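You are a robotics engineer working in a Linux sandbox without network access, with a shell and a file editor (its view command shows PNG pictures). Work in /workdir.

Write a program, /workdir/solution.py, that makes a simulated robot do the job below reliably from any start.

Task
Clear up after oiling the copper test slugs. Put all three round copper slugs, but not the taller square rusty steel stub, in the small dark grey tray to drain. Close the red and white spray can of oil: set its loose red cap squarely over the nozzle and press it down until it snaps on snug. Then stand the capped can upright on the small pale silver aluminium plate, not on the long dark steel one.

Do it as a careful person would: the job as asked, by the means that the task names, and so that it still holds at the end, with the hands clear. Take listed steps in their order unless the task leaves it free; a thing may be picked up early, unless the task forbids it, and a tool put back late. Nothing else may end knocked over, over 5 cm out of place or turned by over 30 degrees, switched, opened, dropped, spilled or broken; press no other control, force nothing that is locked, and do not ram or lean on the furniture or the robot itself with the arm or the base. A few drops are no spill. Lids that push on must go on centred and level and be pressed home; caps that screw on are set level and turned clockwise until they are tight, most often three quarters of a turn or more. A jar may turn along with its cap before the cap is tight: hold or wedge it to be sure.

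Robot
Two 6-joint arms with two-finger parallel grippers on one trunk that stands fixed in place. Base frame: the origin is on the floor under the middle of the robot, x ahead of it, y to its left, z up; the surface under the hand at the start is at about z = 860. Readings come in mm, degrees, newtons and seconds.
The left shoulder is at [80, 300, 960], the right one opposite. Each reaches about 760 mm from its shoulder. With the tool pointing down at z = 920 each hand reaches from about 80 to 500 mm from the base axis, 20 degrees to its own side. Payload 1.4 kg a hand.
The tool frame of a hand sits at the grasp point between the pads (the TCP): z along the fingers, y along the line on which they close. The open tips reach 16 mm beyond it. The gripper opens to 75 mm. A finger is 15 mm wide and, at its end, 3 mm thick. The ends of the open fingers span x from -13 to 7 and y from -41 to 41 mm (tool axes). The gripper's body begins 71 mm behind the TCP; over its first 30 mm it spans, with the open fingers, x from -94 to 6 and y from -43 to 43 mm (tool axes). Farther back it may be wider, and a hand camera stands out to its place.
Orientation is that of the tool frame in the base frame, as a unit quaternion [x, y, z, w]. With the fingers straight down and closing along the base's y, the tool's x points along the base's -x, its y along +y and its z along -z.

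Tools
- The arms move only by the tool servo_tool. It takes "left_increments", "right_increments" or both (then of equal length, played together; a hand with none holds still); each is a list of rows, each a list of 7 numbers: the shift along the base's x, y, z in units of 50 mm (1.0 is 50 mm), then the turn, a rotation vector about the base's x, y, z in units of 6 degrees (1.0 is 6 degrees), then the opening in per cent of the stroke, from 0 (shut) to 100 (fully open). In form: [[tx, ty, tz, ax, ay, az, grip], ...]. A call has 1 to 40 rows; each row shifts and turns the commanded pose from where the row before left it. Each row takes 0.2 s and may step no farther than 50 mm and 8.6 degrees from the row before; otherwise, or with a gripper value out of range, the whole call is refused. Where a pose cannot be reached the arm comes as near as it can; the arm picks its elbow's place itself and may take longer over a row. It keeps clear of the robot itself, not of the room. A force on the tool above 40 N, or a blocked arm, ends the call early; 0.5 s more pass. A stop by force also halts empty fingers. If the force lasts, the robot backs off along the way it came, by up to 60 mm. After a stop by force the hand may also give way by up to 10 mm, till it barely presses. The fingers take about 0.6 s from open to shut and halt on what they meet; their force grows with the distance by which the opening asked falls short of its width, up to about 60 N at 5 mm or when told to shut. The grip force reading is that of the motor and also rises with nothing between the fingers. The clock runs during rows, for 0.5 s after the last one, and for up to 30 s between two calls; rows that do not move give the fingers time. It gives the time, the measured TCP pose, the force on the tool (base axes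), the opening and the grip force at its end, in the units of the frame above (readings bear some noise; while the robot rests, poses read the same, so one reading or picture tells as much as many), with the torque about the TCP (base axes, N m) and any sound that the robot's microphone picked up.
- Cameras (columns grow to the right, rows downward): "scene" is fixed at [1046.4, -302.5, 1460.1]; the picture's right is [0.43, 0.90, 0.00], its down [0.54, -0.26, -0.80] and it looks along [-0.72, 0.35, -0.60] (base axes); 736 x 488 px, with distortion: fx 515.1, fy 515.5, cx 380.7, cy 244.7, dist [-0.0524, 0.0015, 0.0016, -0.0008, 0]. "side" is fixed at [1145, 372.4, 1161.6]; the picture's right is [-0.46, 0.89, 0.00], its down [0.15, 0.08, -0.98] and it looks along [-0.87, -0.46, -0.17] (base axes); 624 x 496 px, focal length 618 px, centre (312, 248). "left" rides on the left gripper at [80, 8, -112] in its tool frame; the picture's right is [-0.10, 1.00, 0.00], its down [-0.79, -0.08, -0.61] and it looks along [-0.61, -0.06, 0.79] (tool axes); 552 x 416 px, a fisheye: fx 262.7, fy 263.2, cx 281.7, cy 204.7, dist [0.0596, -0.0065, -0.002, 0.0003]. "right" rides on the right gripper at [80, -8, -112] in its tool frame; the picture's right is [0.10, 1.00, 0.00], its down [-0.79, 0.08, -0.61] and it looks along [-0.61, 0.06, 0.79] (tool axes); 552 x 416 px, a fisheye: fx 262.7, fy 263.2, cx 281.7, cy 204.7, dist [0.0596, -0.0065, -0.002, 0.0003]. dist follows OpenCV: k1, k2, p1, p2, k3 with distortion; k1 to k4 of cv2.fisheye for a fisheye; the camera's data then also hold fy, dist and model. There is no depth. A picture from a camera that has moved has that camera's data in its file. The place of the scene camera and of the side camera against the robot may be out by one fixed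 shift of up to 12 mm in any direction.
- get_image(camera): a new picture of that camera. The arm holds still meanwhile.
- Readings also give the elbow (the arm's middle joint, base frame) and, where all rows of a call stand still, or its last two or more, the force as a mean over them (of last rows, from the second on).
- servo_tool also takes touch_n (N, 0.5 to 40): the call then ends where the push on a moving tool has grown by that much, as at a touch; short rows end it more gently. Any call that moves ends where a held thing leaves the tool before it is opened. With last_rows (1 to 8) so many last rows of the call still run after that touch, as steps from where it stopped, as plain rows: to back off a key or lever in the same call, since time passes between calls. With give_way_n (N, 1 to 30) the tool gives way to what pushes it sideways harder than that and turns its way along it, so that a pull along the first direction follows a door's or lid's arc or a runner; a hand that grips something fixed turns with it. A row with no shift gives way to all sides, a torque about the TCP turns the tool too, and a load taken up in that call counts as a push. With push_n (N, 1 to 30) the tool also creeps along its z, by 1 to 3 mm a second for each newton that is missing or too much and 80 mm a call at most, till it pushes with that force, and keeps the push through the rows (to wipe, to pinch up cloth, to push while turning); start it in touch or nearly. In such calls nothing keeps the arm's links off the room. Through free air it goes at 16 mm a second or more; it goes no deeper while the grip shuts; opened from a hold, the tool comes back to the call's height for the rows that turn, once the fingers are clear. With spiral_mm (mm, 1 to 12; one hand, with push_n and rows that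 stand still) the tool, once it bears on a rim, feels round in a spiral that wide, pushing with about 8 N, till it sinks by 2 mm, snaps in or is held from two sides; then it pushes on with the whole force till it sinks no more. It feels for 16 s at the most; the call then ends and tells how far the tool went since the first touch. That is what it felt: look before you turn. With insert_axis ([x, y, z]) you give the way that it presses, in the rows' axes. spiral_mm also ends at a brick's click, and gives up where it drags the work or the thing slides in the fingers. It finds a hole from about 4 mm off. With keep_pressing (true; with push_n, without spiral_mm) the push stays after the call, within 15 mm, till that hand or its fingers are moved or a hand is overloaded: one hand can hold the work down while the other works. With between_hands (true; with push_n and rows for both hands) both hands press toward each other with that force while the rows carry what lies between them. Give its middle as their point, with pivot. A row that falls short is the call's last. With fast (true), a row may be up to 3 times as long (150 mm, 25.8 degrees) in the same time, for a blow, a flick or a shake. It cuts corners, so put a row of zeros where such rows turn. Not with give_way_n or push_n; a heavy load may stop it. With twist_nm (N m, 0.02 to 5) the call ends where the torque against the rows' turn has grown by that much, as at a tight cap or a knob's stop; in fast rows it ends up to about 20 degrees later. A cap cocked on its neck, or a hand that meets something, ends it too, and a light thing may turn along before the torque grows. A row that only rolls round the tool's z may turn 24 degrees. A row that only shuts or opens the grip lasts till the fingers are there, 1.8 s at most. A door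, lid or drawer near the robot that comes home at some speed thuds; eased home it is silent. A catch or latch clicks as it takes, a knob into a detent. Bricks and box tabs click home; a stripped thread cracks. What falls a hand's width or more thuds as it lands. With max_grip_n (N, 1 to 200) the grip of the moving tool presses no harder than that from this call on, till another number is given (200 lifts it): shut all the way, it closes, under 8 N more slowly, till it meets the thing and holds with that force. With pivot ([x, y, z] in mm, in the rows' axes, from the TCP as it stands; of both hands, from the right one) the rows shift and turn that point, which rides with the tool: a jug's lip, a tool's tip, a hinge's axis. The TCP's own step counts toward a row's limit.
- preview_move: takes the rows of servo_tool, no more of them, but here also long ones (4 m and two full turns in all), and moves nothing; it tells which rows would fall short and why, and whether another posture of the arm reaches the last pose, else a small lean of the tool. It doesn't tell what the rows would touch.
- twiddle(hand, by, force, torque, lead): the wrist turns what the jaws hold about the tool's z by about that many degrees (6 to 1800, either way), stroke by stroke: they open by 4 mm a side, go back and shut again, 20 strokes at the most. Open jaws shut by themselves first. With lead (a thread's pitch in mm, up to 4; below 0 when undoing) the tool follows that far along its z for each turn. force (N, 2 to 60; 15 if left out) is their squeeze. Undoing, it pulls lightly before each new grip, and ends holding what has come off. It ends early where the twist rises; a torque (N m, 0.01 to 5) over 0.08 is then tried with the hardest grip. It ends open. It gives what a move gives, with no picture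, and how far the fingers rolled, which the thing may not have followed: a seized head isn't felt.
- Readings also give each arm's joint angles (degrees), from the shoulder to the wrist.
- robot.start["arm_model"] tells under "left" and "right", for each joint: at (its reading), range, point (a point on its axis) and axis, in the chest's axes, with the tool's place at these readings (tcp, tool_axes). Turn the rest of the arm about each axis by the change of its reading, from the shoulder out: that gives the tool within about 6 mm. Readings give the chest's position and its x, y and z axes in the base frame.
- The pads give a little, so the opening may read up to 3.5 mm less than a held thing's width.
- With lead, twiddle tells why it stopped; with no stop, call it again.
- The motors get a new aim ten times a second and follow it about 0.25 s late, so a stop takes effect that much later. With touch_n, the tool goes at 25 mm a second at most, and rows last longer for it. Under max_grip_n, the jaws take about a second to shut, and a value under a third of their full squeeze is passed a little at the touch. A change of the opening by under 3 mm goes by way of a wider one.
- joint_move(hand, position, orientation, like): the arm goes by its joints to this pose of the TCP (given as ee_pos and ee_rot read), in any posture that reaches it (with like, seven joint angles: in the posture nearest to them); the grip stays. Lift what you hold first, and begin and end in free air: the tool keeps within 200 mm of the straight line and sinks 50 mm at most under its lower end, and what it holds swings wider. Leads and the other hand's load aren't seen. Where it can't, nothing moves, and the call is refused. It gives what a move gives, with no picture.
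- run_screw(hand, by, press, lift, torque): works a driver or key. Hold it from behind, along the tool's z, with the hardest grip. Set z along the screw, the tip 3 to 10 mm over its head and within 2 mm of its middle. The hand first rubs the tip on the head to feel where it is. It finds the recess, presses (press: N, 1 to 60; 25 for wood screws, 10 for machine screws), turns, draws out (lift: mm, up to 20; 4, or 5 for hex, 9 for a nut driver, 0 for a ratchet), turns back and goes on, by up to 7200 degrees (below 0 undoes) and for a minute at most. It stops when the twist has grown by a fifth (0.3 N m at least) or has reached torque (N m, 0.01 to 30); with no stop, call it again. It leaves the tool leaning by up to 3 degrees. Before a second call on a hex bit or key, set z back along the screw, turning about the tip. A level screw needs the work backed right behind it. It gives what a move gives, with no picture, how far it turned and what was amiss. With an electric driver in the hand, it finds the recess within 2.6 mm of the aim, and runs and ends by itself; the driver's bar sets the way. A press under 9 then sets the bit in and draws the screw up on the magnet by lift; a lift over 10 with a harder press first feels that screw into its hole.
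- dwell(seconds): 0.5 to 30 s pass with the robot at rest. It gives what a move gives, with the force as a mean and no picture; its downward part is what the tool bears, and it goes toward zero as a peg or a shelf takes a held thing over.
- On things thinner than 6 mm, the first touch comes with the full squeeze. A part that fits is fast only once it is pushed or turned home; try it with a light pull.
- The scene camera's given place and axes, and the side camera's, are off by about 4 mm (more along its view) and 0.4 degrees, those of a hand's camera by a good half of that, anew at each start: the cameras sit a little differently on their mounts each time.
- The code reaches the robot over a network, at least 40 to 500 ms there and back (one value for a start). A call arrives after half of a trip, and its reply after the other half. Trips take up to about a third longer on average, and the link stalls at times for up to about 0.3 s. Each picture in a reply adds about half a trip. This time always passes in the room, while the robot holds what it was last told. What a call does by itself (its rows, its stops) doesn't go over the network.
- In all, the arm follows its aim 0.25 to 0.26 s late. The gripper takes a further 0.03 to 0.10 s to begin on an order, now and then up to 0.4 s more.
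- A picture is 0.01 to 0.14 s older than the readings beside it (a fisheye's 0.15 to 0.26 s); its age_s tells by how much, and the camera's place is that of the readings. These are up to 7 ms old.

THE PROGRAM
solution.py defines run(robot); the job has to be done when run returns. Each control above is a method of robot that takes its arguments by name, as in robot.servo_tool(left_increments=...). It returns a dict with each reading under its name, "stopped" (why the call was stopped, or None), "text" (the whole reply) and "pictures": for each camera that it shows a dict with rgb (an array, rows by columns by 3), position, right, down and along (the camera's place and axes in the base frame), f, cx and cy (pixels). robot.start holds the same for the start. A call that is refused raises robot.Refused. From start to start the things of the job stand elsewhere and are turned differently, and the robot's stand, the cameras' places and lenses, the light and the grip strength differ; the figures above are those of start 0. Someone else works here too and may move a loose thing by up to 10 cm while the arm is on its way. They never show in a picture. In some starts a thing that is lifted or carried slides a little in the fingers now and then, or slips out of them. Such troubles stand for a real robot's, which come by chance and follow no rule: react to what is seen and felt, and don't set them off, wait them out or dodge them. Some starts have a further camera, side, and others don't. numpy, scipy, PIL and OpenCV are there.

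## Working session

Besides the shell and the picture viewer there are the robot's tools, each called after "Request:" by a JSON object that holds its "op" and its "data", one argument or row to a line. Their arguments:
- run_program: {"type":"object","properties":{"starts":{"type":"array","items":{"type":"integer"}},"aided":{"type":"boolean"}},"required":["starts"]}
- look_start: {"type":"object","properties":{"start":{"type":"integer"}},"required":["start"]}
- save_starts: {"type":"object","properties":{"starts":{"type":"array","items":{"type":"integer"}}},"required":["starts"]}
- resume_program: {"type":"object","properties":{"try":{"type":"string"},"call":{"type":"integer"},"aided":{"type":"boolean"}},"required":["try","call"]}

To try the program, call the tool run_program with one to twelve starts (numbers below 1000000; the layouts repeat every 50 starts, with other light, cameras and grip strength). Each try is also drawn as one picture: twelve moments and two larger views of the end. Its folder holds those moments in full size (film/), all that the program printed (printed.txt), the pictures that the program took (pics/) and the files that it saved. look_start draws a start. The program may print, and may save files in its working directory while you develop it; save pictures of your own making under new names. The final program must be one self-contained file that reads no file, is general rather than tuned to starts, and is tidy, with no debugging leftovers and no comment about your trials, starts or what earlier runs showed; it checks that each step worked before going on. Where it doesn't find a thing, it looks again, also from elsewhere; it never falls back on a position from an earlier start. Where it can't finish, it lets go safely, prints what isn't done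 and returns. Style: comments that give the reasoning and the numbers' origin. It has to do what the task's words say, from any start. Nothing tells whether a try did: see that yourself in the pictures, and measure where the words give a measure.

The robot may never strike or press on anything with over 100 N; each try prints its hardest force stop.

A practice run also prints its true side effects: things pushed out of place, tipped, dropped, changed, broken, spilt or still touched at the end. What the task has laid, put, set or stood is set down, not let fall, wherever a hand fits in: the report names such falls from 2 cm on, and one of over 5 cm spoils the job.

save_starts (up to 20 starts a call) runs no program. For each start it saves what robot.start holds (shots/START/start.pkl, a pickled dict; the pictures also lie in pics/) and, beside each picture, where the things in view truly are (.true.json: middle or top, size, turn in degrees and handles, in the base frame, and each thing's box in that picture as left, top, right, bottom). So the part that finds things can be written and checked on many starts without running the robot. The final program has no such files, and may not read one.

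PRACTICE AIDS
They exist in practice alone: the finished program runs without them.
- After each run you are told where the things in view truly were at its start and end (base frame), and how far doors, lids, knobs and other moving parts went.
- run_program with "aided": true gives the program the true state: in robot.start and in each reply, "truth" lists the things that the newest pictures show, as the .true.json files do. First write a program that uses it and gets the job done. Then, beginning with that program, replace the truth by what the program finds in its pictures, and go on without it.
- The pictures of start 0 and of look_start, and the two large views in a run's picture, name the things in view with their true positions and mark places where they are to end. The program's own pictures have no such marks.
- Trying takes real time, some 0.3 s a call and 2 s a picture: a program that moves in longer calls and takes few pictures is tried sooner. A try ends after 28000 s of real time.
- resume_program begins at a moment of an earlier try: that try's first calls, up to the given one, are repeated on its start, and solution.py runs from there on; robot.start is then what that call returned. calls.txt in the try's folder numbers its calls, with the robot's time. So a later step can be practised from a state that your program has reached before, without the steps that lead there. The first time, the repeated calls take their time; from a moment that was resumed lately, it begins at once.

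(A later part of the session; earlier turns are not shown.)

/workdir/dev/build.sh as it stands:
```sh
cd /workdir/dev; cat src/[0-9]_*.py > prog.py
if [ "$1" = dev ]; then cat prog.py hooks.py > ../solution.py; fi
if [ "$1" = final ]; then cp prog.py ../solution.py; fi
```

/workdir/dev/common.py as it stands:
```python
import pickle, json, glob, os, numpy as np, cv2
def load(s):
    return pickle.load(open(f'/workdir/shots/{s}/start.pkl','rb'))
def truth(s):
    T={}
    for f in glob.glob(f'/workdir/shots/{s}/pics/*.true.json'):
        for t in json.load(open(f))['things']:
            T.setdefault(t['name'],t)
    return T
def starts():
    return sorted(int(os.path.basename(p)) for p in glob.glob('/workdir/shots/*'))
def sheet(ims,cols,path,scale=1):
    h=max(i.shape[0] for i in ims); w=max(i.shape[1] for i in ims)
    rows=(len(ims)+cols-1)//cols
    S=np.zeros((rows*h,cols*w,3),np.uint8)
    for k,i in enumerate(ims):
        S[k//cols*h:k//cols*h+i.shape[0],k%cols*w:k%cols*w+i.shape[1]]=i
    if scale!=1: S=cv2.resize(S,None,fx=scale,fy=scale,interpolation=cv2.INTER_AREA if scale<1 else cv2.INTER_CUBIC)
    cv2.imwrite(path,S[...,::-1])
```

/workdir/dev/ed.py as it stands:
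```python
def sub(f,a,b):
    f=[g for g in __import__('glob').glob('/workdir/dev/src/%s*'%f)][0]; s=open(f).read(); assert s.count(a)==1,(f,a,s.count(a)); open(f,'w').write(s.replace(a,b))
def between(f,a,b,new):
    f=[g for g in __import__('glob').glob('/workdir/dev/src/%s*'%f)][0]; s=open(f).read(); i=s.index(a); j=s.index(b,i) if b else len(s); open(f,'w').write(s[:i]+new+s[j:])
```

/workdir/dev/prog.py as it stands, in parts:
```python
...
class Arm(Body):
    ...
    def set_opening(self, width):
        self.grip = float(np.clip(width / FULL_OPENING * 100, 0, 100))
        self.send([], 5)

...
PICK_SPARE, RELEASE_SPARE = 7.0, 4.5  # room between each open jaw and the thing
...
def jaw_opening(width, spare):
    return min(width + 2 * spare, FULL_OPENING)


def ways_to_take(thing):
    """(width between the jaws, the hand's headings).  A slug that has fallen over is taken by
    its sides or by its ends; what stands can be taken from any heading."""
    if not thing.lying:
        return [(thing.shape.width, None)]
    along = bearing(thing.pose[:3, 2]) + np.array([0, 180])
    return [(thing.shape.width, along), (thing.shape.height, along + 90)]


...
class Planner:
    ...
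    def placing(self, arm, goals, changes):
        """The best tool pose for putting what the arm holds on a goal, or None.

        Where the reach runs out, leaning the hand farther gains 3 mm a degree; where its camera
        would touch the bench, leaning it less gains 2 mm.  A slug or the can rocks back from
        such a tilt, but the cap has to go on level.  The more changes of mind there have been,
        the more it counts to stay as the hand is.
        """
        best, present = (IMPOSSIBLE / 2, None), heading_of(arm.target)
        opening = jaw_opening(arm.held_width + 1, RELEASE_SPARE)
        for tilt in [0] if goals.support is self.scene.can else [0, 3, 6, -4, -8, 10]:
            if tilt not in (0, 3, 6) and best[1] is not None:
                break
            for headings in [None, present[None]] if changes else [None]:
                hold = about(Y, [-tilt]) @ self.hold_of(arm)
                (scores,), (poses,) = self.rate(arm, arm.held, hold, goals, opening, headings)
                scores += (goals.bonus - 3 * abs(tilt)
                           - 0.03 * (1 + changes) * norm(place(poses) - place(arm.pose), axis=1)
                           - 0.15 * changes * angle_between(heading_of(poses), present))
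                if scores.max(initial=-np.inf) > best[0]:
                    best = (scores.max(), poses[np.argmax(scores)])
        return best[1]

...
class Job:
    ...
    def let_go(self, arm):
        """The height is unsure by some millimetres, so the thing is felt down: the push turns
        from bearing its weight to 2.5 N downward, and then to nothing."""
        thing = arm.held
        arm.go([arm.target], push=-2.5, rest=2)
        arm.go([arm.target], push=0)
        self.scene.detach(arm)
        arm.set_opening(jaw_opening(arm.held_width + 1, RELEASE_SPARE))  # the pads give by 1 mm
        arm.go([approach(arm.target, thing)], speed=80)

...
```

```bash
cd /workdir/dev; export OMP_NUM_THREADS=1 OPENBLAS_NUM_THREADS=1; python - <<'E'
from ed import *
sub('5','''def ways_to_take(thing):''','''def release_opening(arm):
    return jaw_opening(arm.held_width + 1, RELEASE_SPARE)  # the pads have given by 1 mm


def ways_to_take(thing):''')
sub('5','        opening = jaw_opening(arm.held_width + 1, RELEASE_SPARE)\n','        opening = release_opening(arm)\n')
sub('6','arm.set_opening(jaw_opening(arm.held_width + 1, RELEASE_SPARE))  # the pads give by 1 mm','arm.set_opening(release_opening(arm))')
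E
sh build.sh dev; cp prog.py prog_019.py; time python t_fake.py "[0,1,17,39]"
```

```text
(0, [], 115, '164s robot', 61, '8s', '')
(1, [], 157, '218s robot', 91, '15s', '')
(17, [], 165, '241s robot', 96, '53s', '')
(39, [], 125, '177s robot', 71, '12s', '')
real	1m2.293s
user	1m27.863s
sys	0m0.705s
```

Request:
{"op": "run_program", "data": {
  "starts": [54,89,67,63,78,68,74,82],
  "aided": true
}}

```text
start 54: the program crashed; ended at 2061 s after 604 calls; force stops 0; side effects: lube can tipped; lube can on the floor; picture: runs/019_start54/film.png
truly, at the start (base frame, mm): tall copper slug middle [584.0, 35.0, 889.0], turned 132.0 degrees; offcut tray middle [710.0, -70.0, 877.0], turned 72.0 degrees; medium copper slug middle [533.0, 13.0, 877.0], turned 175.0 degrees; short copper slug middle [645.0, 82.0, 875.0], turned -25.0 degrees; lid middle [590.0, 193.0, 883.0], turned -90.0 degrees; penetrating oil can middle [563.0, -120.0, 941.0], turned 87.0 degrees; aluminium coupon middle [656.0, -248.0, 862.0], turned 107.0 degrees; tool chest key middle [499.0, -340.0, 765.0], turned to 0.0 degrees (shut 0.0, open 90.0); rusty steel stub middle [696.0, 191.0, 916.0], turned -80.0 degrees; top tool chest drawer middle [674.0, -340.0, 691.0], slid to 0.0 (shut 0.0, open 380.0); second tool chest drawer middle [674.0, -340.0, 616.0], slid to 0.0 (shut 0.0, open 380.0)
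truly, at the end (base frame, mm): tall copper slug middle [690.0, -49.0, 893.0], turned 124.0 degrees; offcut tray middle [711.0, -70.0, 877.0], turned 72.0 degrees; medium copper slug middle [670.0, -101.0, 881.0], turned 151.0 degrees; short copper slug middle [645.0, 82.0, 875.0], turned -25.0 degrees; lid middle [590.0, 193.0, 883.0], turned -90.0 degrees; penetrating oil can middle [-215.0, 437.0, 33.0], turned 68.0 degrees; aluminium coupon middle [656.0, -248.0, 862.0], turned 107.0 degrees; rusty steel stub middle [696.0, 191.0, 916.0], turned -80.0 degrees
truly, parts that move: tool chest key turns from 0 (shut) to 90 (open) degrees: 0 at the start, 0 to 0 on the way, 0 at the end; top tool chest drawer slides from 0 (shut) to 380 (open) mm: 0 at the start, 0 to 0 on the way, 0 at the end; second tool chest drawer slides from 0 (shut) to 380 (open) mm: 0 at the start, 0 to 0 on the way, 0 at the end; G-clamp pad slides from 0 (shut) to 70 (open) mm: 50 at the start, 50 to 50 on the way, 50 at the end
Planning anew: the tall slug has been moved.
Planning anew: the can has slipped.
Planning anew: the can is not to be seen where it was.
Planning anew: the can is not to be seen where it was.
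Planning anew: the can is not to be seen where it was.
Planning anew: the can is not to be seen where it was.
Planning anew: the can is not to be seen where it was.
Planning anew: the can is not to be seen where it was.
Planning anew: the can is not to be seen where it was.
Planning anew: the can is not to be seen where it was.
Planning anew: the can is not to be seen where it was.
Planning anew: the can is not to be seen where it was.
Planning anew: the can is not to be seen where it was.
Planning anew: the can is not to be seen where it was.
Traceback (most recent call last):
  File "solution.py", line 1809, in run
    try: _run(spy)
         ~~~~^^^^^
  File "solution.py", line 1742, in run
    stage()
    ~~~~~^^
  File "solution.py", line 1709, in work
    self.survey()
    ~~~~~~~~~~~^^
  File "solution.py", line 1519, in survey
    self.scene.survey()
    ~~~~~~~~~~~~~~~~~^^
  File "solution.py", line 1033, in survey
    self.update(views, True)
    ~~~~~~~~~~~^^^^^^^^^^^^^
  File "solution.py", line 1780, in _update
    if len(_CALLS)>600: raise RuntimeError('too long')
                        ^^^^^^^^^^^^^^^^^^^^^^^^^^^^^^
RuntimeError: too long

start 89: the program ran to its end; ended at 297 s after 236 calls; force stops 0; side effects: none; picture: runs/019_start89/film.png
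truly, at the start (base frame, mm): tall copper slug middle [442.0, -48.0, 889.0], turned -49.0 degrees; offcut tray middle [602.0, -73.0, 877.0], turned -2.0 degrees; medium copper slug middle [525.0, -202.0, 877.0], turned 16.0 degrees; short copper slug middle [454.0, -174.0, 875.0], turned 173.0 degrees; lid middle [490.0, 117.0, 883.0], turned -90.0 degrees; penetrating oil can middle [481.0, -276.0, 941.0], turned -168.0 degrees; aluminium coupon middle [647.0, -218.0, 862.0], turned 0.0 degrees; tool chest key middle [399.0, -290.0, 765.0], turned to 0.0 degrees (shut 0.0, open 90.0); rusty steel stub middle [596.0, 115.0, 916.0], turned -80.0 degrees; top tool chest drawer middle [574.0, -290.0, 691.0], slid to 0.0 (shut 0.0, open 380.0); second tool chest drawer middle [574.0, -290.0, 616.0], slid to 0.0 (shut 0.0, open 380.0); right-hand leather work glove middle [781.0, 98.0, 872.0]
truly, at the end (base frame, mm): tall copper slug middle [548.0, -87.0, 893.0], turned -65.0 degrees; offcut tray middle [602.0, -73.0, 877.0], turned -2.0 degrees; medium copper slug middle [638.0, -59.0, 881.0], turned 31.0 degrees; short copper slug middle [583.0, -71.0, 879.0], turned 170.0 degrees; lid middle [646.0, -219.0, 1017.0], turned -126.0 degrees; penetrating oil can middle [646.0, -219.0, 945.0], turned -163.0 degrees; aluminium coupon middle [647.0, -218.0, 862.0], turned 0.0 degrees; tool chest key middle [399.0, -290.0, 765.0], turned to 0.0 degrees (shut 0.0, open 90.0); rusty steel stub middle [596.0, 115.0, 916.0], turned -80.0 degrees
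truly, parts that move: tool chest key turns from 0 (shut) to 90 (open) degrees: 0 at the start, 0 to 0 on the way, 0 at the end; top tool chest drawer slides from 0 (shut) to 380 (open) mm: 0 at the start, 0 to 0 on the way, 0 at the end; second tool chest drawer slides from 0 (shut) to 380 (open) mm: 0 at the start, 0 to 0 on the way, 0 at the end; third tool chest drawer slides from 0 (shut) to 380 (open) mm: 0 at the start, 0 to 0 on the way, 0 at the end; G-clamp screw turns from 0 (shut) to 12600 (open) degrees: 9000 at the start, 9000 to 9000 on the way, 9000 at the end; G-clamp pad slides from 0 (shut) to 70 (open) mm: 50 at the start, 50 to 50 on the way, 50 at the end
All done.

start 67: the program ran to its end; ended at 335 s after 252 calls; force stops 0; side effects: none; picture: runs/019_start67/film.png
truly, at the start (base frame, mm): tall copper slug middle [531.0, 101.0, 889.0], turned -172.0 degrees; offcut tray middle [600.0, -42.0, 877.0], turned -90.0 degrees; medium copper slug middle [429.0, 90.0, 877.0], turned -22.0 degrees; short copper slug middle [493.0, 30.0, 875.0], turned -173.0 degrees; lid middle [490.0, 188.0, 883.0], turned -90.0 degrees; penetrating oil can middle [481.0, -46.0, 941.0], turned 2.0 degrees; aluminium coupon middle [580.0, -259.0, 862.0], turned -136.0 degrees; tool chest key middle [399.0, -240.0, 765.0], turned to 0.0 degrees (shut 0.0, open 90.0); rusty steel stub middle [596.0, 185.0, 916.0], turned -80.0 degrees; top tool chest drawer middle [574.0, -240.0, 691.0], slid to 0.0 (shut 0.0, open 380.0); second tool chest drawer middle [574.0, -240.0, 616.0], slid to 0.0 (shut 0.0, open 380.0); third tool chest drawer middle [565.0, -240.0, 518.0], slid to 0.0 (shut 0.0, open 380.0); right-hand leather work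 glove middle [781.0, 148.0, 872.0]; sanding drum middle [823.0, -151.0, 895.0], turned -8.0 degrees
truly, at the end (base frame, mm): tall copper slug middle [593.0, 9.0, 893.0], turned 152.0 degrees; offcut tray middle [600.0, -42.0, 877.0], turned -90.0 degrees; medium copper slug middle [609.0, -53.0, 881.0], turned -13.0 degrees; short copper slug middle [576.0, -87.0, 879.0], turned -137.0 degrees; lid middle [579.0, -259.0, 1017.0], turned -142.0 degrees; penetrating oil can middle [579.0, -259.0, 945.0], turned -25.0 degrees; aluminium coupon middle [580.0, -259.0, 862.0], turned -136.0 degrees; rusty steel stub middle [596.0, 185.0, 916.0], turned -80.0 degrees; tool chest key middle [399.0, -240.0, 765.0], turned to 0.0 degrees (shut 0.0, open 90.0)
truly, parts that move: tool chest key turns from 0 (shut) to 90 (open) degrees: 0 at the start, 0 to 0 on the way, 0 at the end; top tool chest drawer slides from 0 (shut) to 380 (open) mm: 0 at the start, 0 to 0 on the way, 0 at the end; second tool chest drawer slides from 0 (shut) to 380 (open) mm: 0 at the start, 0 to 0 on the way, 0 at the end; third tool chest drawer slides from 0 (shut) to 380 (open) mm: 0 at the start, 0 to 0 on the way, 0 at the end
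All done.

start 63: the program crashed; ended at 909 s after 603 calls; force stops 0; side effects: lube can tipped; lube can on the floor; picture: runs/019_start63/film.png
truly, at the start (base frame, mm): tall copper slug middle [664.0, 58.0, 889.0], turned -29.0 degrees; offcut tray middle [703.0, -135.0, 877.0], turned -86.0 degrees; medium copper slug middle [535.0, -44.0, 877.0], turned -179.0 degrees; short copper slug middle [517.0, 95.0, 875.0], turned 63.0 degrees; lid middle [540.0, 166.0, 883.0], turned -90.0 degrees; penetrating oil can middle [503.0, -140.0, 941.0], turned 88.0 degrees; aluminium coupon middle [608.0, -266.0, 862.0], turned 0.0 degrees; tool chest key middle [449.0, -240.0, 765.0], turned to 0.0 degrees (shut 0.0, open 90.0); rusty steel stub middle [646.0, 164.0, 916.0], turned -80.0 degrees; top tool chest drawer middle [624.0, -240.0, 691.0], slid to 0.0 (shut 0.0, open 380.0); second tool chest drawer middle [624.0, -240.0, 616.0], slid to 0.0 (shut 0.0, open 380.0); third tool chest drawer middle [615.0, -240.0, 518.0], slid to 0.0 (shut 0.0, open 380.0)
truly, at the end (base frame, mm): tall copper slug middle [664.0, 58.0, 889.0], turned -29.0 degrees; offcut tray middle [703.0, -135.0, 877.0], turned -86.0 degrees; medium copper slug middle [684.0, -115.0, 881.0], turned 136.0 degrees; short copper slug middle [692.0, -168.0, 879.0], turned 35.0 degrees; lid middle [540.0, 166.0, 883.0], turned -90.0 degrees; penetrating oil can middle [350.0, -31.0, 33.0], turned -155.0 degrees; aluminium coupon middle [608.0, -266.0, 862.0], turned 0.0 degrees; rusty steel stub middle [646.0, 164.0, 916.0], turned -80.0 degrees; right-hand leather work glove middle [831.0, 148.0, 872.0]; sanding drum middle [873.0, -173.0, 895.0], turned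 -8.0 degrees; tool chest key middle [449.0, -240.0, 765.0], turned to 0.0 degrees (shut 0.0, open 90.0); top tool chest drawer middle [624.0, -240.0, 691.0], slid to 0.0 (shut 0.0, open 380.0); G-clamp middle [989.0, 188.0, 870.0], turned -32.0 degrees; second tool chest drawer middle [624.0, -240.0, 616.0], slid to 0.0 (shut 0.0, open 380.0); steel angle block middle [965.0, 284.0, 899.0], turned -28.0 degrees
truly, parts that move: tool chest key turns from 0 (shut) to 90 (open) degrees: 0 at the start, 0 to 0 on the way, 0 at the end; top tool chest drawer slides from 0 (shut) to 380 (open) mm: 0 at the start, 0 to 0 on the way, 0 at the end; second tool chest drawer slides from 0 (shut) to 380 (open) mm: 0 at the start, 0 to 0 on the way, 0 at the end; third tool chest drawer slides from 0 (shut) to 380 (open) mm: 0 at the start, 0 to 0 on the way, 0 at the end; G-clamp pad slides from 0 (shut) to 70 (open) mm: 50 at the start, 50 to 50 on the way, 50 at the end
Planning anew: stopped in row 9 (right hand): the held thing left the tool; the commanded pose is now the measured one.
The first small slug has slipped out of the right hand.
Planning anew: the can has slipped.
Planning anew: the left hand stays 48 mm off its aim.
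Planning anew: the can is not to be seen where it was.
Planning anew: the left hand stays 48 mm off its aim.
Planning anew: the left hand stays 49 mm off its aim.
Planning anew: the left hand stays 48 mm off its aim.
Planning anew: the left hand stays 51 mm off its aim.
Planning anew: the left hand stays 48 mm off its aim.
Planning anew: the left hand stays 51 mm off its aim.
Planning anew: the left hand stays 48 mm off its aim.
Planning anew: the left hand stays 51 mm off its aim.
Planning anew: the left hand stays 48 mm off its aim.
Planning anew: the left hand stays 49 mm off its aim.
Planning anew: the left hand stays 51 mm off its aim.
Planning anew: the left hand stays 50 mm off its aim.
Planning anew: the left hand stays 48 mm off its aim.
Planning anew: the left hand stays 50 mm off its aim.
Planning anew: the left hand stays 48 mm off its aim.
Planning anew: the left hand stays 51 mm off its aim.
Planning anew: the left hand stays 48 mm off its aim.
Traceback (most recent call last):
  File "solution.py", line 1809, in run
    try: _run(spy)
         ~~~~^^^^^
  File "solution.py", line 1742, in run
    stage()
    ~~~~~^^
  File "solution.py", line 1718, in work
    self.pick(move)
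    ~~~~~~~~~^^^^^^
  File "solution.py", line 1552, in pick
    self.settle(arm, lambda: approach(grasp(), thing), 2.0, needed=thing)
    ~~~~~~~~~~~^^^^^^^^^^^^^^^^^^^^^^^^^^^^^^^^^^^^^^^^^^^^^^^^^^^^^^^^^^
  File "solution.py", line 1530, in settle
    self.look(arm, **things)
    ~~~~~~~~~^^^^^^^^^^^^^^^
  File "solution.py", line 1502, in look
    self.scene.look(arm)
    ~~~~~~~~~~~~~~~^^^^^
  File "solution.py", line 1022, in look
    self.update([self.picture("scene"), self.picture(arm.name)], False)
    ~~~~~~~~~~~^^^^^^^^^^^^^^^^^^^^^^^^^^^^^^^^^^^^^^^^^^^^^^^^^^^^^^^^
  File "solution.py", line 1780, in _update
    if len(_CALLS)>600: raise RuntimeError('too long')
                        ^^^^^^^^^^^^^^^^^^^^^^^^^^^^^^
RuntimeError: too long

start 78: the program ran to its end; ended at 407 s after 256 calls; force stops 0; side effects: none; picture: runs/019_start78/film.png
truly, at the start (base frame, mm): tall copper slug middle [490.0, 27.0, 889.0], turned 91.0 degrees; offcut tray middle [606.0, -143.0, 877.0], turned -95.0 degrees; medium copper slug middle [601.0, -18.0, 877.0], turned 116.0 degrees; short copper slug middle [431.0, 10.0, 875.0], turned -84.0 degrees; lid middle [490.0, 191.0, 883.0], turned -90.0 degrees; penetrating oil can middle [461.0, -122.0, 941.0], turned 90.0 degrees; aluminium coupon middle [582.0, -303.0, 862.0], turned 147.0 degrees; tool chest key middle [399.0, -240.0, 765.0], turned to 0.0 degrees (shut 0.0, open 90.0); rusty steel stub middle [596.0, 189.0, 916.0], turned -80.0 degrees; top tool chest drawer middle [574.0, -240.0, 691.0], slid to 0.0 (shut 0.0, open 380.0); second tool chest drawer middle [574.0, -240.0, 616.0], slid to 0.0 (shut 0.0, open 380.0); third tool chest drawer middle [565.0, -240.0, 518.0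], slid to 0.0 (shut 0.0, open 380.0); right-hand leather work glove middle [781.0, 148.0, 872.0]; sanding drum middle [823.0, -148.0, 895.0], turned -8.0 degrees
truly, at the end (base frame, mm): tall copper slug middle [575.0, -179.0, 893.0], turned 85.0 degrees; offcut tray middle [606.0, -143.0, 877.0], turned -95.0 degrees; medium copper slug middle [616.0, -180.0, 881.0], turned 80.0 degrees; short copper slug middle [600.0, -119.0, 879.0], turned -88.0 degrees; lid middle [580.0, -304.0, 1017.0], turned -150.0 degrees; penetrating oil can middle [580.0, -304.0, 945.0], turned 65.0 degrees; aluminium coupon middle [582.0, -303.0, 862.0], turned 148.0 degrees; rusty steel stub middle [596.0, 189.0, 916.0], turned -80.0 degrees; tool chest key middle [399.0, -240.0, 765.0], turned to 0.0 degrees (shut 0.0, open 90.0)
truly, parts that move: tool chest key turns from 0 (shut) to 90 (open) degrees: 0 at the start, 0 to 0 on the way, 0 at the end; top tool chest drawer slides from 0 (shut) to 380 (open) mm: 0 at the start, 0 to 0 on the way, 0 at the end; second tool chest drawer slides from 0 (shut) to 380 (open) mm: 0 at the start, 0 to 0 on the way, 0 at the end; third tool chest drawer slides from 0 (shut) to 380 (open) mm: 0 at the start, 0 to 0 on the way, 0 at the end; G-clamp pad slides from 0 (shut) to 70 (open) mm: 50 at the start, 50 to 50 on the way, 50 at the end
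All done.

start 68: the program ran to its end; ended at 264 s after 197 calls; force stops 0; side effects: none; picture: runs/019_start68/film.png
truly, at the start (base frame, mm): tall copper slug middle [642.0, 137.0, 889.0], turned -128.0 degrees; offcut tray middle [648.0, 4.0, 877.0], turned 94.0 degrees; medium copper slug middle [478.0, 83.0, 877.0], turned -77.0 degrees; short copper slug middle [530.0, 42.0, 875.0], turned -165.0 degrees; lid middle [540.0, 221.0, 883.0], turned -90.0 degrees; penetrating oil can middle [489.0, -71.0, 941.0], turned 90.0 degrees; aluminium coupon middle [647.0, -265.0, 862.0], turned -175.0 degrees; tool chest key middle [449.0, -290.0, 765.0], turned to 0.0 degrees (shut 0.0, open 90.0); rusty steel stub middle [646.0, 218.0, 916.0], turned -80.0 degrees; top tool chest drawer middle [624.0, -290.0, 691.0], slid to 0.0 (shut 0.0, open 380.0); second tool chest drawer middle [624.0, -290.0, 616.0], slid to 0.0 (shut 0.0, open 380.0); third tool chest drawer middle [615.0, -290.0, 518.0], slid to 0.0 (shut 0.0, open 380.0)
truly, at the end (base frame, mm): tall copper slug middle [609.0, 39.0, 893.0], turned -155.0 degrees; offcut tray middle [648.0, 4.0, 877.0], turned 94.0 degrees; medium copper slug middle [649.0, 23.0, 881.0], turned -83.0 degrees; short copper slug middle [637.0, -31.0, 879.0], turned -175.0 degrees; lid middle [644.0, -268.0, 1017.0], turned -147.0 degrees; penetrating oil can middle [644.0, -268.0, 945.0], turned 64.0 degrees; aluminium coupon middle [647.0, -265.0, 862.0], turned -175.0 degrees; tool chest key middle [449.0, -290.0, 765.0], turned to 0.0 degrees (shut 0.0, open 90.0); rusty steel stub middle [646.0, 218.0, 916.0], turned -80.0 degrees
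truly, parts that move: tool chest key turns from 0 (shut) to 90 (open) degrees: 0 at the start, 0 to 0 on the way, 0 at the end; top tool chest drawer slides from 0 (shut) to 380 (open) mm: 0 at the start, 0 to 0 on the way, 0 at the end; second tool chest drawer slides from 0 (shut) to 380 (open) mm: 0 at the start, 0 to 0 on the way, 0 at the end; third tool chest drawer slides from 0 (shut) to 380 (open) mm: 0 at the start, 0 to 0 on the way, 0 at the end; G-clamp pad slides from 0 (shut) to 70 (open) mm: 50 at the start, 50 to 50 on the way, 50 at the end; G-clamp screw turns from 0 (shut) to 12600 (open) degrees: 9000 at the start, 9000 to 9000 on the way, 9000 at the end
All done.

start 74: the program ran to its end; ended at 428 s after 230 calls; force stops 0; side effects: none; picture: runs/019_start74/film.png
truly, at the start (base frame, mm): tall copper slug middle [494.0, 91.0, 889.0], turned -50.0 degrees; offcut tray middle [673.0, 36.0, 877.0], turned 76.0 degrees; medium copper slug middle [538.0, -75.0, 877.0], turned 179.0 degrees; short copper slug middle [520.0, -134.0, 875.0], turned 127.0 degrees; lid middle [540.0, 173.0, 883.0], turned -90.0 degrees; penetrating oil can middle [553.0, -201.0, 941.0], turned 86.0 degrees; aluminium coupon middle [690.0, -257.0, 862.0], turned 98.0 degrees; tool chest key middle [449.0, -240.0, 765.0], turned to 0.0 degrees (shut 0.0, open 90.0); rusty steel stub middle [646.0, 170.0, 916.0], turned -80.0 degrees; top tool chest drawer middle [624.0, -240.0, 691.0], slid to 0.0 (shut 0.0, open 380.0); second tool chest drawer middle [624.0, -240.0, 616.0], slid to 0.0 (shut 0.0, open 380.0); third tool chest drawer middle [615.0, -240.0, 518.0], slid to 0.0 (shut 0.0, open 380.0)
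truly, at the end (base frame, mm): tall copper slug middle [642.0, 65.0, 893.0], turned -38.0 degrees; offcut tray middle [672.0, 36.0, 877.0], turned 76.0 degrees; medium copper slug middle [672.0, 18.0, 881.0], turned -171.0 degrees; short copper slug middle [637.0, 1.0, 879.0], turned 133.0 degrees; lid middle [686.0, -258.0, 1017.0], turned -130.0 degrees; penetrating oil can middle [686.0, -258.0, 945.0], turned 79.0 degrees; aluminium coupon middle [690.0, -257.0, 862.0], turned 98.0 degrees; tool chest key middle [449.0, -240.0, 765.0], turned to 0.0 degrees (shut 0.0, open 90.0); rusty steel stub middle [646.0, 170.0, 916.0], turned -80.0 degrees
truly, parts that move: tool chest key turns from 0 (shut) to 90 (open) degrees: 0 at the start, 0 to 0 on the way, 0 at the end; top tool chest drawer slides from 0 (shut) to 380 (open) mm: 0 at the start, 0 to 0 on the way, 0 at the end; second tool chest drawer slides from 0 (shut) to 380 (open) mm: 0 at the start, 0 to 0 on the way, 0 at the end; third tool chest drawer slides from 0 (shut) to 380 (open) mm: 0 at the start, 0 to 0 on the way, 0 at the end; G-clamp pad slides from 0 (shut) to 70 (open) mm: 50 at the start, 50 to 50 on the way, 50 at the end; G-clamp screw turns from 0 (shut) to 12600 (open) degrees: 9000 at the start, 9000 to 9000 on the way, 9000 at the end
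All done.

start 82: the program ran to its end; ended at 373 s after 241 calls; force stops 0; side effects: none; picture: runs/019_start82/film.png
truly, at the start (base frame, mm): tall copper slug middle [488.0, 191.0, 889.0], turned -13.0 degrees; offcut tray middle [613.0, 80.0, 877.0], turned -74.0 degrees; medium copper slug middle [435.0, 131.0, 877.0], turned -96.0 degrees; short copper slug middle [497.0, -12.0, 875.0], turned -164.0 degrees; lid middle [490.0, 269.0, 883.0], turned -90.0 degrees; penetrating oil can middle [475.0, -113.0, 941.0], turned -32.0 degrees; aluminium coupon middle [620.0, -91.0, 862.0], turned 0.0 degrees; tool chest key middle [399.0, -240.0, 765.0], turned to 0.0 degrees (shut 0.0, open 90.0); rusty steel stub middle [596.0, 267.0, 916.0], turned -80.0 degrees; top tool chest drawer middle [574.0, -240.0, 691.0], slid to 0.0 (shut 0.0, open 380.0); second tool chest drawer middle [574.0, -240.0, 616.0], slid to 0.0 (shut 0.0, open 380.0); third tool chest drawer middle [565.0, -240.0, 518.0], slid to 0.0 (shut 0.0, open 380.0); right-hand leather work glove middle [781.0, 148.0, 872.0]
truly, at the end (base frame, mm): tall copper slug middle [568.0, 105.0, 893.0], turned 54.0 degrees; offcut tray middle [613.0, 80.0, 877.0], turned -74.0 degrees; medium copper slug middle [614.0, 109.0, 881.0], turned -61.0 degrees; short copper slug middle [601.0, 53.0, 879.0], turned -123.0 degrees; lid middle [620.0, -91.0, 1017.0], turned -125.0 degrees; penetrating oil can middle [620.0, -91.0, 945.0], turned -23.0 degrees; aluminium coupon middle [620.0, -91.0, 862.0], turned 0.0 degrees; rusty steel stub middle [596.0, 267.0, 916.0], turned -80.0 degrees; tool chest key middle [399.0, -240.0, 765.0], turned to 0.0 degrees (shut 0.0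, open 90.0)
truly, parts that move: tool chest key turns from 0 (shut) to 90 (open) degrees: 0 at the start, 0 to 0 on the way, 0 at the end; top tool chest drawer slides from 0 (shut) to 380 (open) mm: 0 at the start, 0 to 0 on the way, 0 at the end; second tool chest drawer slides from 0 (shut) to 380 (open) mm: 0 at the start, 0 to 0 on the way, 0 at the end; third tool chest drawer slides from 0 (shut) to 380 (open) mm: 0 at the start, 0 to 0 on the way, 0 at the end; G-clamp pad slides from 0 (shut) to 70 (open) mm: 50 at the start, 50 to 50 on the way, 50 at the end; G-clamp screw turns from 0 (shut) to 12600 (open) degrees: 9000 at the start, 9000 to 9000 on the way, 9000 at the end
All done.
```

```bash
cd /workdir/dev; python s.py 019 1500; grep -n -B14 -A14 "the can has slipped" /workdir/runs/019_start54/log.txt | cut -c1-220;
```

```text
019_start54 L2<can~ l70 s-35>; L10<tal r60 s-1>; L11 tal:0.77>>54; L11 PLANNING ANEW: THE TALL SLUG HAS BEEN MOVED.; L11<tal r60 s2>; L17<sec r45 s-2>; L23<can~ l70 s-11>; L25 PLANNING ANEW: THE CAN HAS SLIPPED.; L26 can*:0.67>>57; !! c139 thud, thud, thud, thud None push 0.0 opening 22.8; L27 can?:0.01[776,-320,908]; L28 can?:0.01[776,-320,908]; L29 can?:0.01[776,-320,908]; L30 can?:0.01[776,-320,908]; L31 can?:0.01[776,-320,908]; L32 can?:0.01[776,-320,908]; L33 can?:0.01[776,-320,908]; L34 can?:0.01[776,-320,908]; L35 can?:0.01[776,-320,908]; L36 can?:0.01[776,-320,908]; L36<can~ r70 s-18>; L37 can?:0.04[776,-320,908]; L37 PLANNING ANEW: THE CAN IS NOT TO BE SEEN WHERE IT WAS.; L38 can?:0.01[776,-320,908]; L39 can?:0.01[776,-320,908]; L40 can?:0.01[776,-320,908]; L41 can?:0.01[776,-320,908]; L42 can?:0.01[776,-320,908]; L43 can?:0.01[776,-320,908]; L44 can?:0.01[776,-320,908]; L45 can?:0.01[776,-320,908]; L46 can?:0.01[776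,-320,908]; L47 can?:0.01[776,-320,908]; L47<can~ l65 s-18>; L48 can?:0.01[776,-320,908]; L48 PLANNING ANEW: THE CAN IS NOT TO BE SEEN WHERE IT WAS.; L49 can?:0.01[776,-320,908]; L50 can?:0.01[776,-320,908]; L51 can?:0.01[776,-320,908]; L52 can?:0.01[776,-320,908]; L53 can?:0.01[776,-320,908]; L54 can?:0.01[776,-320,908]; L55 can?:0.01[776,-320,908]; L56 can?:0.01[776,-320,908]; L57 can?:0.01[776,-320,908]; L58 can?:0.01[776,-320,908]; L58<can~ r65 s-18>; L59 can?:0.01[776,-320,908]; L59 PLANNING ANEW: THE CAN IS NOT TO BE SEEN WHERE IT WAS.; L60 can?:0.01[776,-320,9 | grasp dz 5.6 7.9 2.9 2.2
019_start63 L2<sec r50 s-3>; L9<fir r45 s1>; !! c59 None stopped in row 9 (right hand): the held thing left the tool; the commanded pose is now the measured one push 1.9 openi; L13 PLANNING ANEW: STOPPED IN ROW 9 (RIGHT HAND): THE HELD THING LEFT THE TOOL; THE COMMANDED ; L13 THE FIRST SMALL SLUG HAS SLIPPED OUT OF THE RIGHT HAND.; L14 fir:0.80>>89; L15<can~ l70 s3>; L23<fir r50 s16>; L29<can~ l70 s-5>; L32 PLANNING ANEW: THE CAN HAS SLIPPED.; L33 can*:0.67>>62; !! c164 thud None push 0.0 opening 24.2; L34 can?:0.01[158,55,908]; L35 can?:0.01[158,55,908]; L36 can?:0.01[158,56,908]; L37 can?:0.01[158,56,908]; L38 can?:0.01[158,56,908]; L39 can?:0.01[158,56,908]; L40 can?:0.01[158,56,908]; L41 can:0.36[245,200,860]>>175; L41<tal~ l60 s10>; L42 can:0.17[245,200,860]; L43 can:0.22[245,200,860]; L44 can:0.20[245,200,860]; L44 PLANNING ANEW: THE LEFT HAND STAYS 48 MM OFF ITS AIM.; L44<tal~ l52 s9>; L45 can?:0.19[245,200,860]; L45 PLANNING ANEW: THE CAN IS NOT TO BE SEEN WHERE IT WAS.; L46 can?:0.33[245,200,860]; L47 can?:0.33[245,200,860]; L48 can?:0.36[245,200,860]; L49 can?:0.36[245,200,860]; L50 can?:0.29[245,200,860]; L51 can?:0.29[245,200,860]; L52 can?:0.36[245,200,860]; L53 can?:0.36[245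,200,860]; L54 can?:0.34[245,200,860]; L55 can?:0.35[245,200,860]; L55<tal~ l60 s6>; L56 can?:0.18[245,200,860]; L57 can?:0.20[245,200,860]; L58 can?:0.18[245,200,860]; L58 PLANNING ANEW: THE LEFT HAND STAYS 48 MM OFF ITS AIM.; L58<tal~ l52 s5>; L59 can?:0.16[245,200,860]; L60 can?:0.18[245,200,860]; L61 | grasp dz 7.2 7.7 6.7 4.7 1.3
019_start67 L2<tal l52 s21>; L9<fir r50 s10>; L15<sec~ l50 s4>; L22<sec r30 s15>; L30<cap l50 s18>; !! c202 snap None push -10.0 opening 63.9; L40<can r70 s28>; L50 ALL DONE. | grasp dz 2.5 2.5 7.4 2.9 5.2 -2.5
019_start68 L2<sec l50 s12>; L8<fir l50 s17>; L14<tal l45 s24>; L20<cap l50 s18>; !! c143 snap stopped in row 2 (left hand): the arm was blocked; the commanded pose is now the measured one push -12.0 opening 63.8; L29<can r70 s29>; L34 can*:0.62[-4,-1,0]>>52; L40 ALL DONE. | grasp dz 5.1 2.5 5.1 6.1 -3.7
019_start74 L2<tal l52 s11>; L8<sec l50 s-1>; L14<fir r55 s9>; L20<cap~ l30 s10>; L25<cap r38 s20>; L30 cap*:0.67[-1,-1,3]>>11; !! c181 snap None push -12.0 opening 64.2; L34<can r70 s29>; L44 ALL DONE. | grasp dz 6.2 0.8 3.4 4.3 9.6 0.3
019_start78 L2<sec r38 s24>; L8<tal r38 s21>; L14<fir~ l45 s9>; L20<fir r30 s17>; L27<cap~ l30 s11>; L33<cap r30 s20>; L38 cap*:0.73>>9; !! c211 snap None push -10.0 opening 64.3; L42<can r70 s28>; L51 ALL DONE. | grasp dz 4.1 3.9 -0.2 4.8 3.4 -1.2 -2.4
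019_start82 L2<fir l45 s31>; L7<sec l45 s27>; L14<tal l38 s26>; L20<cap~ l30 s9>; L26<cap r30 s20>; L31 cap*:0.68[-3,-1,2]>>10; !! c186 snap None push -12.0 opening 64.5; L35<can l70 s29>; L45 ALL DONE. | grasp dz 4.4 6.2 2.8 4. 1.7 4.2
019_start89 L2<sec r38 s30>; L9<tal r38 s25>; L16<fir l55 s7>; L23 fir*:0.64[0,-2,-2]>>13; L24<cap r45 s18>; L30 cap*:0.78>>18; !! c183 snap None push -12.0 opening 64.8; L36<can r70 s29>; L47 ALL DONE. | grasp dz 0.2 2.5 6.7 2.2 -4.4
53-  L21 c103 t217 can:0.64 cap:0.78 tal:0.82 fir:0.75 sec*:0.72[-3,-1,1] tra:0.43 stu:0.52 pla:0.70[1,-4,0] 2.0s
54-      at [527.5  26.  898.9] lag [ 0.2  0.2 -5.5 -0.7  1.2 -0. ] err [-6.5 10.9 -8.3 -0.7  0.9  0.1] held [7.5 0.2 2.6] tilt 1.2
55-  L22 c106 t222 can:0.23 cap:0.78 tal:0.83 fir:0.82 sec*:0.80[-1,-2,2] tra:0.51 stu:0.66 pla:0.68[1,-4,0] 0.4s
56-      at [653.  -89.7 956.4] lag [-0.8  2.7 12.6  0.1 -0.2  0.7] err [-2.5 11.8 -4.7  0.3  1.1  0.6] held [8.4 0.1 1.5] tilt 0.9
57-set_opening right 38 -> 38.1 force 0 0.0s
58-  L23 c116 t236 can:0.38 cap:0.78 tal:0.80 fir:0.81 sec:0.65 tra:0.48 stu:0.65 pla:0.67[2,-4,0] 1.9s
59-      at [653.7 -93.1 921.6] lag [ 1.1 -0.4 -4.5 -0.3  1.   0.2] err [-2.6 10.9 -5.7  0.2  1.1  0.2] 
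60-next_move can left score -11 lean 70 head -19 relay {'near': array([556.8,  -5. , 860. ])} 1.1s
61-set_opening left 75 -> 74.6 force 0 0.0s
62-  L24 c124 t252 can:0.71 cap:0.82[-2,2,0] tal:0.82 fir:0.78 sec:0.78 tra:0.48 stu:0.51 pla:0.62[1,-4,0] 1.9s
63-      at [488.1 155.8 977. ] lag [-0.6  0.6  2.1  0.1  0.1 -0.4] err [-11.8  17.4   6.5   0.3  -1.7  -2.8] 
64-  L25 c128 t258 can:0.64 cap:0.80[-2,2,0] tal:0.79 fir:0.78 sec:0.77 tra:0.46 stu:0.55 pla:0.63[1,-4,0] 1.9s
65-      at [554.6 130.  959. ] lag [-0.7 -0.6  2.2  0.2  0.2  0. ] err [-11.8  15.5   6.4   0.4  -1.3  -2.9] 
66-set_opening left 0 -> 64.8 force 60 0.0s
67:PRINT Planning anew: the can has slipped.
68-  L26 c134 t268 can*:0.67>>57 cap:0.78[-2,2,0] tal:0.82 fir:0.78 sec:0.77 tra:0.53 stu:0.61 pla:0.69[1,-4,0] 0.7s
69-      at [ 566.7  127.5 1016.2] lag [10.1 -3.7 57.8 -1.8 -4.8  0.1] err [-11.1  16.3   6.4   0.6  -1.7  -2.7] held [77.3 -0.3  2.1] tilt 0.2
70-set_opening left 23 -> 22.8 force 1 0.0s
71-  !! c139 thud, thud, thud, thud None push 0.0 opening 22.8
72-  L27 c143 t279 can?:0.01[776,-320,908] cap:0.85[-3,2,0] tal:0.81 fir:0.67 sec:0.78 tra:0.52 stu:0.61 pla:0.60[0,-3,0] 12.0s
73-  L28 c143 t279 can?:0.01[776,-320,908] cap:0.85[-3,2,0] tal:0.81 fir:0.67 sec:0.78 tra:0.52 stu:0.61 pla:0.60[0,-3,0] 11.2s
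74-  L29 c148 t306 can?:0.01[776,-320,908] cap:0.86[-3,2,0] tal:0.83 fir:0.67 sec:0.82 tra:0.52 stu:0.64 pla:0.64[0,-3,0] 8.7s
75-  L30 c148 t306 can?:0.01[776,-320,908] cap:0.86[-3,2,0] tal:0.83 fir:0.67 sec:0.82 tra:0.52 stu:0.64 pla:0.64[0,-3,0] 8.9s
76-  L31 c154 t329 can?:0.01[776,-320,908] cap:0.86[-3,2,0] tal:0.83 fir:0.68 sec:0.82 tra:0.54 stu:0.57 pla:0.61[0,-3,0] 9.7s
77-  L32 c154 t329 can?:0.01[776,-320,908] cap:0.86[-3,2,0] tal:0.83 fir:0.68 sec:0.81 tra:0.54 stu:0.57 pla:0.62[0,-3,0] 9.1s
78-  L33 c160 t353 can?:0.01[776,-320,908] cap:0.85[-3,2,0] tal:0.83 fir:0.66 sec:0.79 tra:0.51 stu:0.63 pla:0.60[0,-3,0] 9.1s
79-  L34 c160 t353 can?:0.01[776,-320,908] cap:0.85[-3,2,0] tal:0.83 fir:0.66 sec:0.79 tra:0.51 stu:0.63 pla:0.61[0,-3,0] 8.2s
80-  L35 c166 t375 can?:0.01[776,-320,908] cap:0.86[-3,2,0] tal:0.82 fir:0.67 sec:0.70 tra:0.54 stu:0.56 pla:0.61[0,-3,0] 10.6s
81-  L36 c166 t375 can?:0.01[776,-320,908] cap:0.86[-3,2,0] tal:0.82 fir:0.67 sec:0.70 tra:0.54 stu:0.55 pla:0.60[0,-3,0] 10.3s
```

```bash
cd /workdir/dev; grep -n -B14 -A22 "the can has slipped" /workdir/runs/019_start63/log.txt | cut -c1-220;
```

```text
68-  L28 c128 t266 can:0.00[-2,2,0] cap:0.61 tal:0.79 fir*:0.73[3,-1,-2] sec:0.77 tra:0.54 stu:0.61 pla:0.65 0.4s
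69-      at [ 674.6 -109.6  957.6] lag [ 0.8  2.8 13.3  0.  -0.5  0.4] err [-3.4  3.7 -5.3  2.8  2.1  0.8] held [7.8 0.2 6.6] tilt 0.5
70-set_opening right 38 -> 38.0 force 0 0.0s
71-  L29 c138 t280 can:0.00[-2,2,0] cap:0.76 tal:0.77 fir:0.77 sec:0.72 tra:0.51 stu:0.61 pla:0.68 0.5s
72-      at [ 669.7 -112.8  931.5] lag [ 3.9 -0.6  2.1 -0.1  0.1  0.1] err [-2.6  0.  -6.1  2.8  1.8  0.4] 
73-next_move can left score -5 lean 70 head -30 relay {'near': array([501.2,  -5. , 860. ])} 9.0s
74-set_opening left 75 -> 74.9 force 0 0.0s
75-  L30 c145 t300 can:0.71[-2,2,0] cap:0.84 tal:0.81 fir:0.77 sec:0.77 tra:0.50 stu:0.52 pla:0.56 2.0s
76-      at [438.6  78.1 979.8] lag [ 0.1  0.2  4.6  0.  -0.1  0.2] err [-6.4  5.6  4.6  0.8 -1.4 -0.3] 
77-  L31 c150 t307 can:0.65 cap:0.82 tal:0.81 fir:0.77 sec:0.77 tra:0.51 stu:0.49 pla:0.62 0.4s
78-      at [499.5  40.7 956.8] lag [-0.4 -0.3  1.3  0.2  0.2  0.3] err [-6.   4.8  3.2  1.2 -1.5 -0.5] 
79-set_opening left 0 -> 64.7 force 57 0.0s
80-  L32 c155 t312 can*:0.55 cap:0.81 tal:0.81 fir:0.78 sec:0.77 tra:0.50 stu:0.54 pla:0.55 0.4s
81-      at [500.6  40.8 975.3] lag [ 0.4 -0.2 -3.9  0.8  1.4  0.3] err [-5.7  4.8  2.1  1.2 -1.1 -0.4] held [13.9 -0.1  4.8] tilt 1.5
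82:PRINT Planning anew: the can has slipped.
83-  L33 c159 t316 can*:0.67>>62 cap:0.80 tal:0.79 fir:0.78 sec:0.77 tra:0.51 stu:0.59 pla:0.68 0.7s
84-      at [ 512.4  -11.  1020.6] lag [ 13.5 -51.7  37.9  -2.5  -4.1  -3.5] err [-7.1  5.2  4.6  1.1 -1.4 -0.7] held [78.8 -0.2 11. ] tilt 0.2
85-set_opening left 24 -> 24.3 force 1 0.0s
86-  !! c164 thud None push 0.0 opening 24.2
87-  L34 c168 t328 can?:0.01[158,55,908] cap:0.86 tal:0.81 fir:0.75 sec:0.60 tra:0.54 stu:0.61 pla:0.57 8.9s
88-  L35 c168 t328 can?:0.01[158,55,908] cap:0.86 tal:0.81 fir:0.76 sec:0.60 tra:0.54 stu:0.61 pla:0.58 8.3s
89-  L36 c173 t348 can?:0.01[158,56,908] cap:0.86 tal:0.82 fir:0.78 sec:0.63 tra:0.56 stu:0.59 pla:0.59 6.6s
90-  L37 c173 t348 can?:0.01[158,56,908] cap:0.86 tal:0.82 fir:0.78 sec:0.63 tra:0.56 stu:0.59 pla:0.59 6.5s
91-  L38 c179 t365 can?:0.01[158,56,908] cap:0.87 tal:0.81 fir:0.79 sec:0.62 tra:0.52 stu:0.53 pla:0.62 6.6s
92-  L39 c179 t365 can?:0.01[158,56,908] cap:0.87 tal:0.81 fir:0.79 sec:0.62 tra:0.52 stu:0.53 pla:0.62 6.7s
93-  L40 c185 t383 can?:0.01[158,56,908] cap:0.86 tal:0.80 fir:0.68 sec:0.62 tra:0.56 stu:0.63 pla:0.58 7.1s
94-  L41 c185 t383 can:0.36[245,200,860]>>175 cap:0.75 tal:0.80 fir:0.68 sec:0.63 tra:0.58 stu:0.53 pla:0.59 6.8s
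95-next_move tall slug left score 10 lean 60 head -3 relay {'near': array([530.2,  -5. , 860. ])} 1.9s
96-set_opening left 48 -> 48.2 force 0 0.0s
97-  L42 c194 t411 can:0.17[245,200,860] cap:0.00 tal:0.81 fir:0.78 sec:0.78 tra:0.40 stu:0.45 pla:0.69 2.3s
98-      at [618.5  33.3 969.8] lag [-33.6 -39.5  16.9  -3.4  -1.6  10. ] err [-4.4  6.2  2.3  0.7 -0.4 -0.9] 
99-  L43 c200 t418 can:0.22[245,200,860] cap:0.00 tal:0.80 fir:0.78 sec:0.76 tra:0.41 stu:0.46 pla:0.69 2.3s
100-      at [613.7  31.2 968.2] lag [-30.3 -37.7  17.3  -3.8  -2.    9.6] err [-3.4  9.   2.2  0.7 -0.3 -0.9] 
101-  L44 c206 t425 can:0.20[245,200,860] cap:0.00 tal:0.80 fir:0.78 sec:0.76 tra:0.41 stu:0.46 pla:0.70 2.1s
102-      at [612.1  29.1 968.2] lag [-30.5 -37.7  17.5  -3.7  -2.1   9.6] err [-3.3  9.5  1.9  0.7 -0.2 -1. ] 
103-PRINT Planning anew: the left hand stays 48 mm off its aim.
104-next_move tall slug left score 9 lean 52 head -3 relay {'near': array([530.2,  -5. , 860. ])} 1.9s
```

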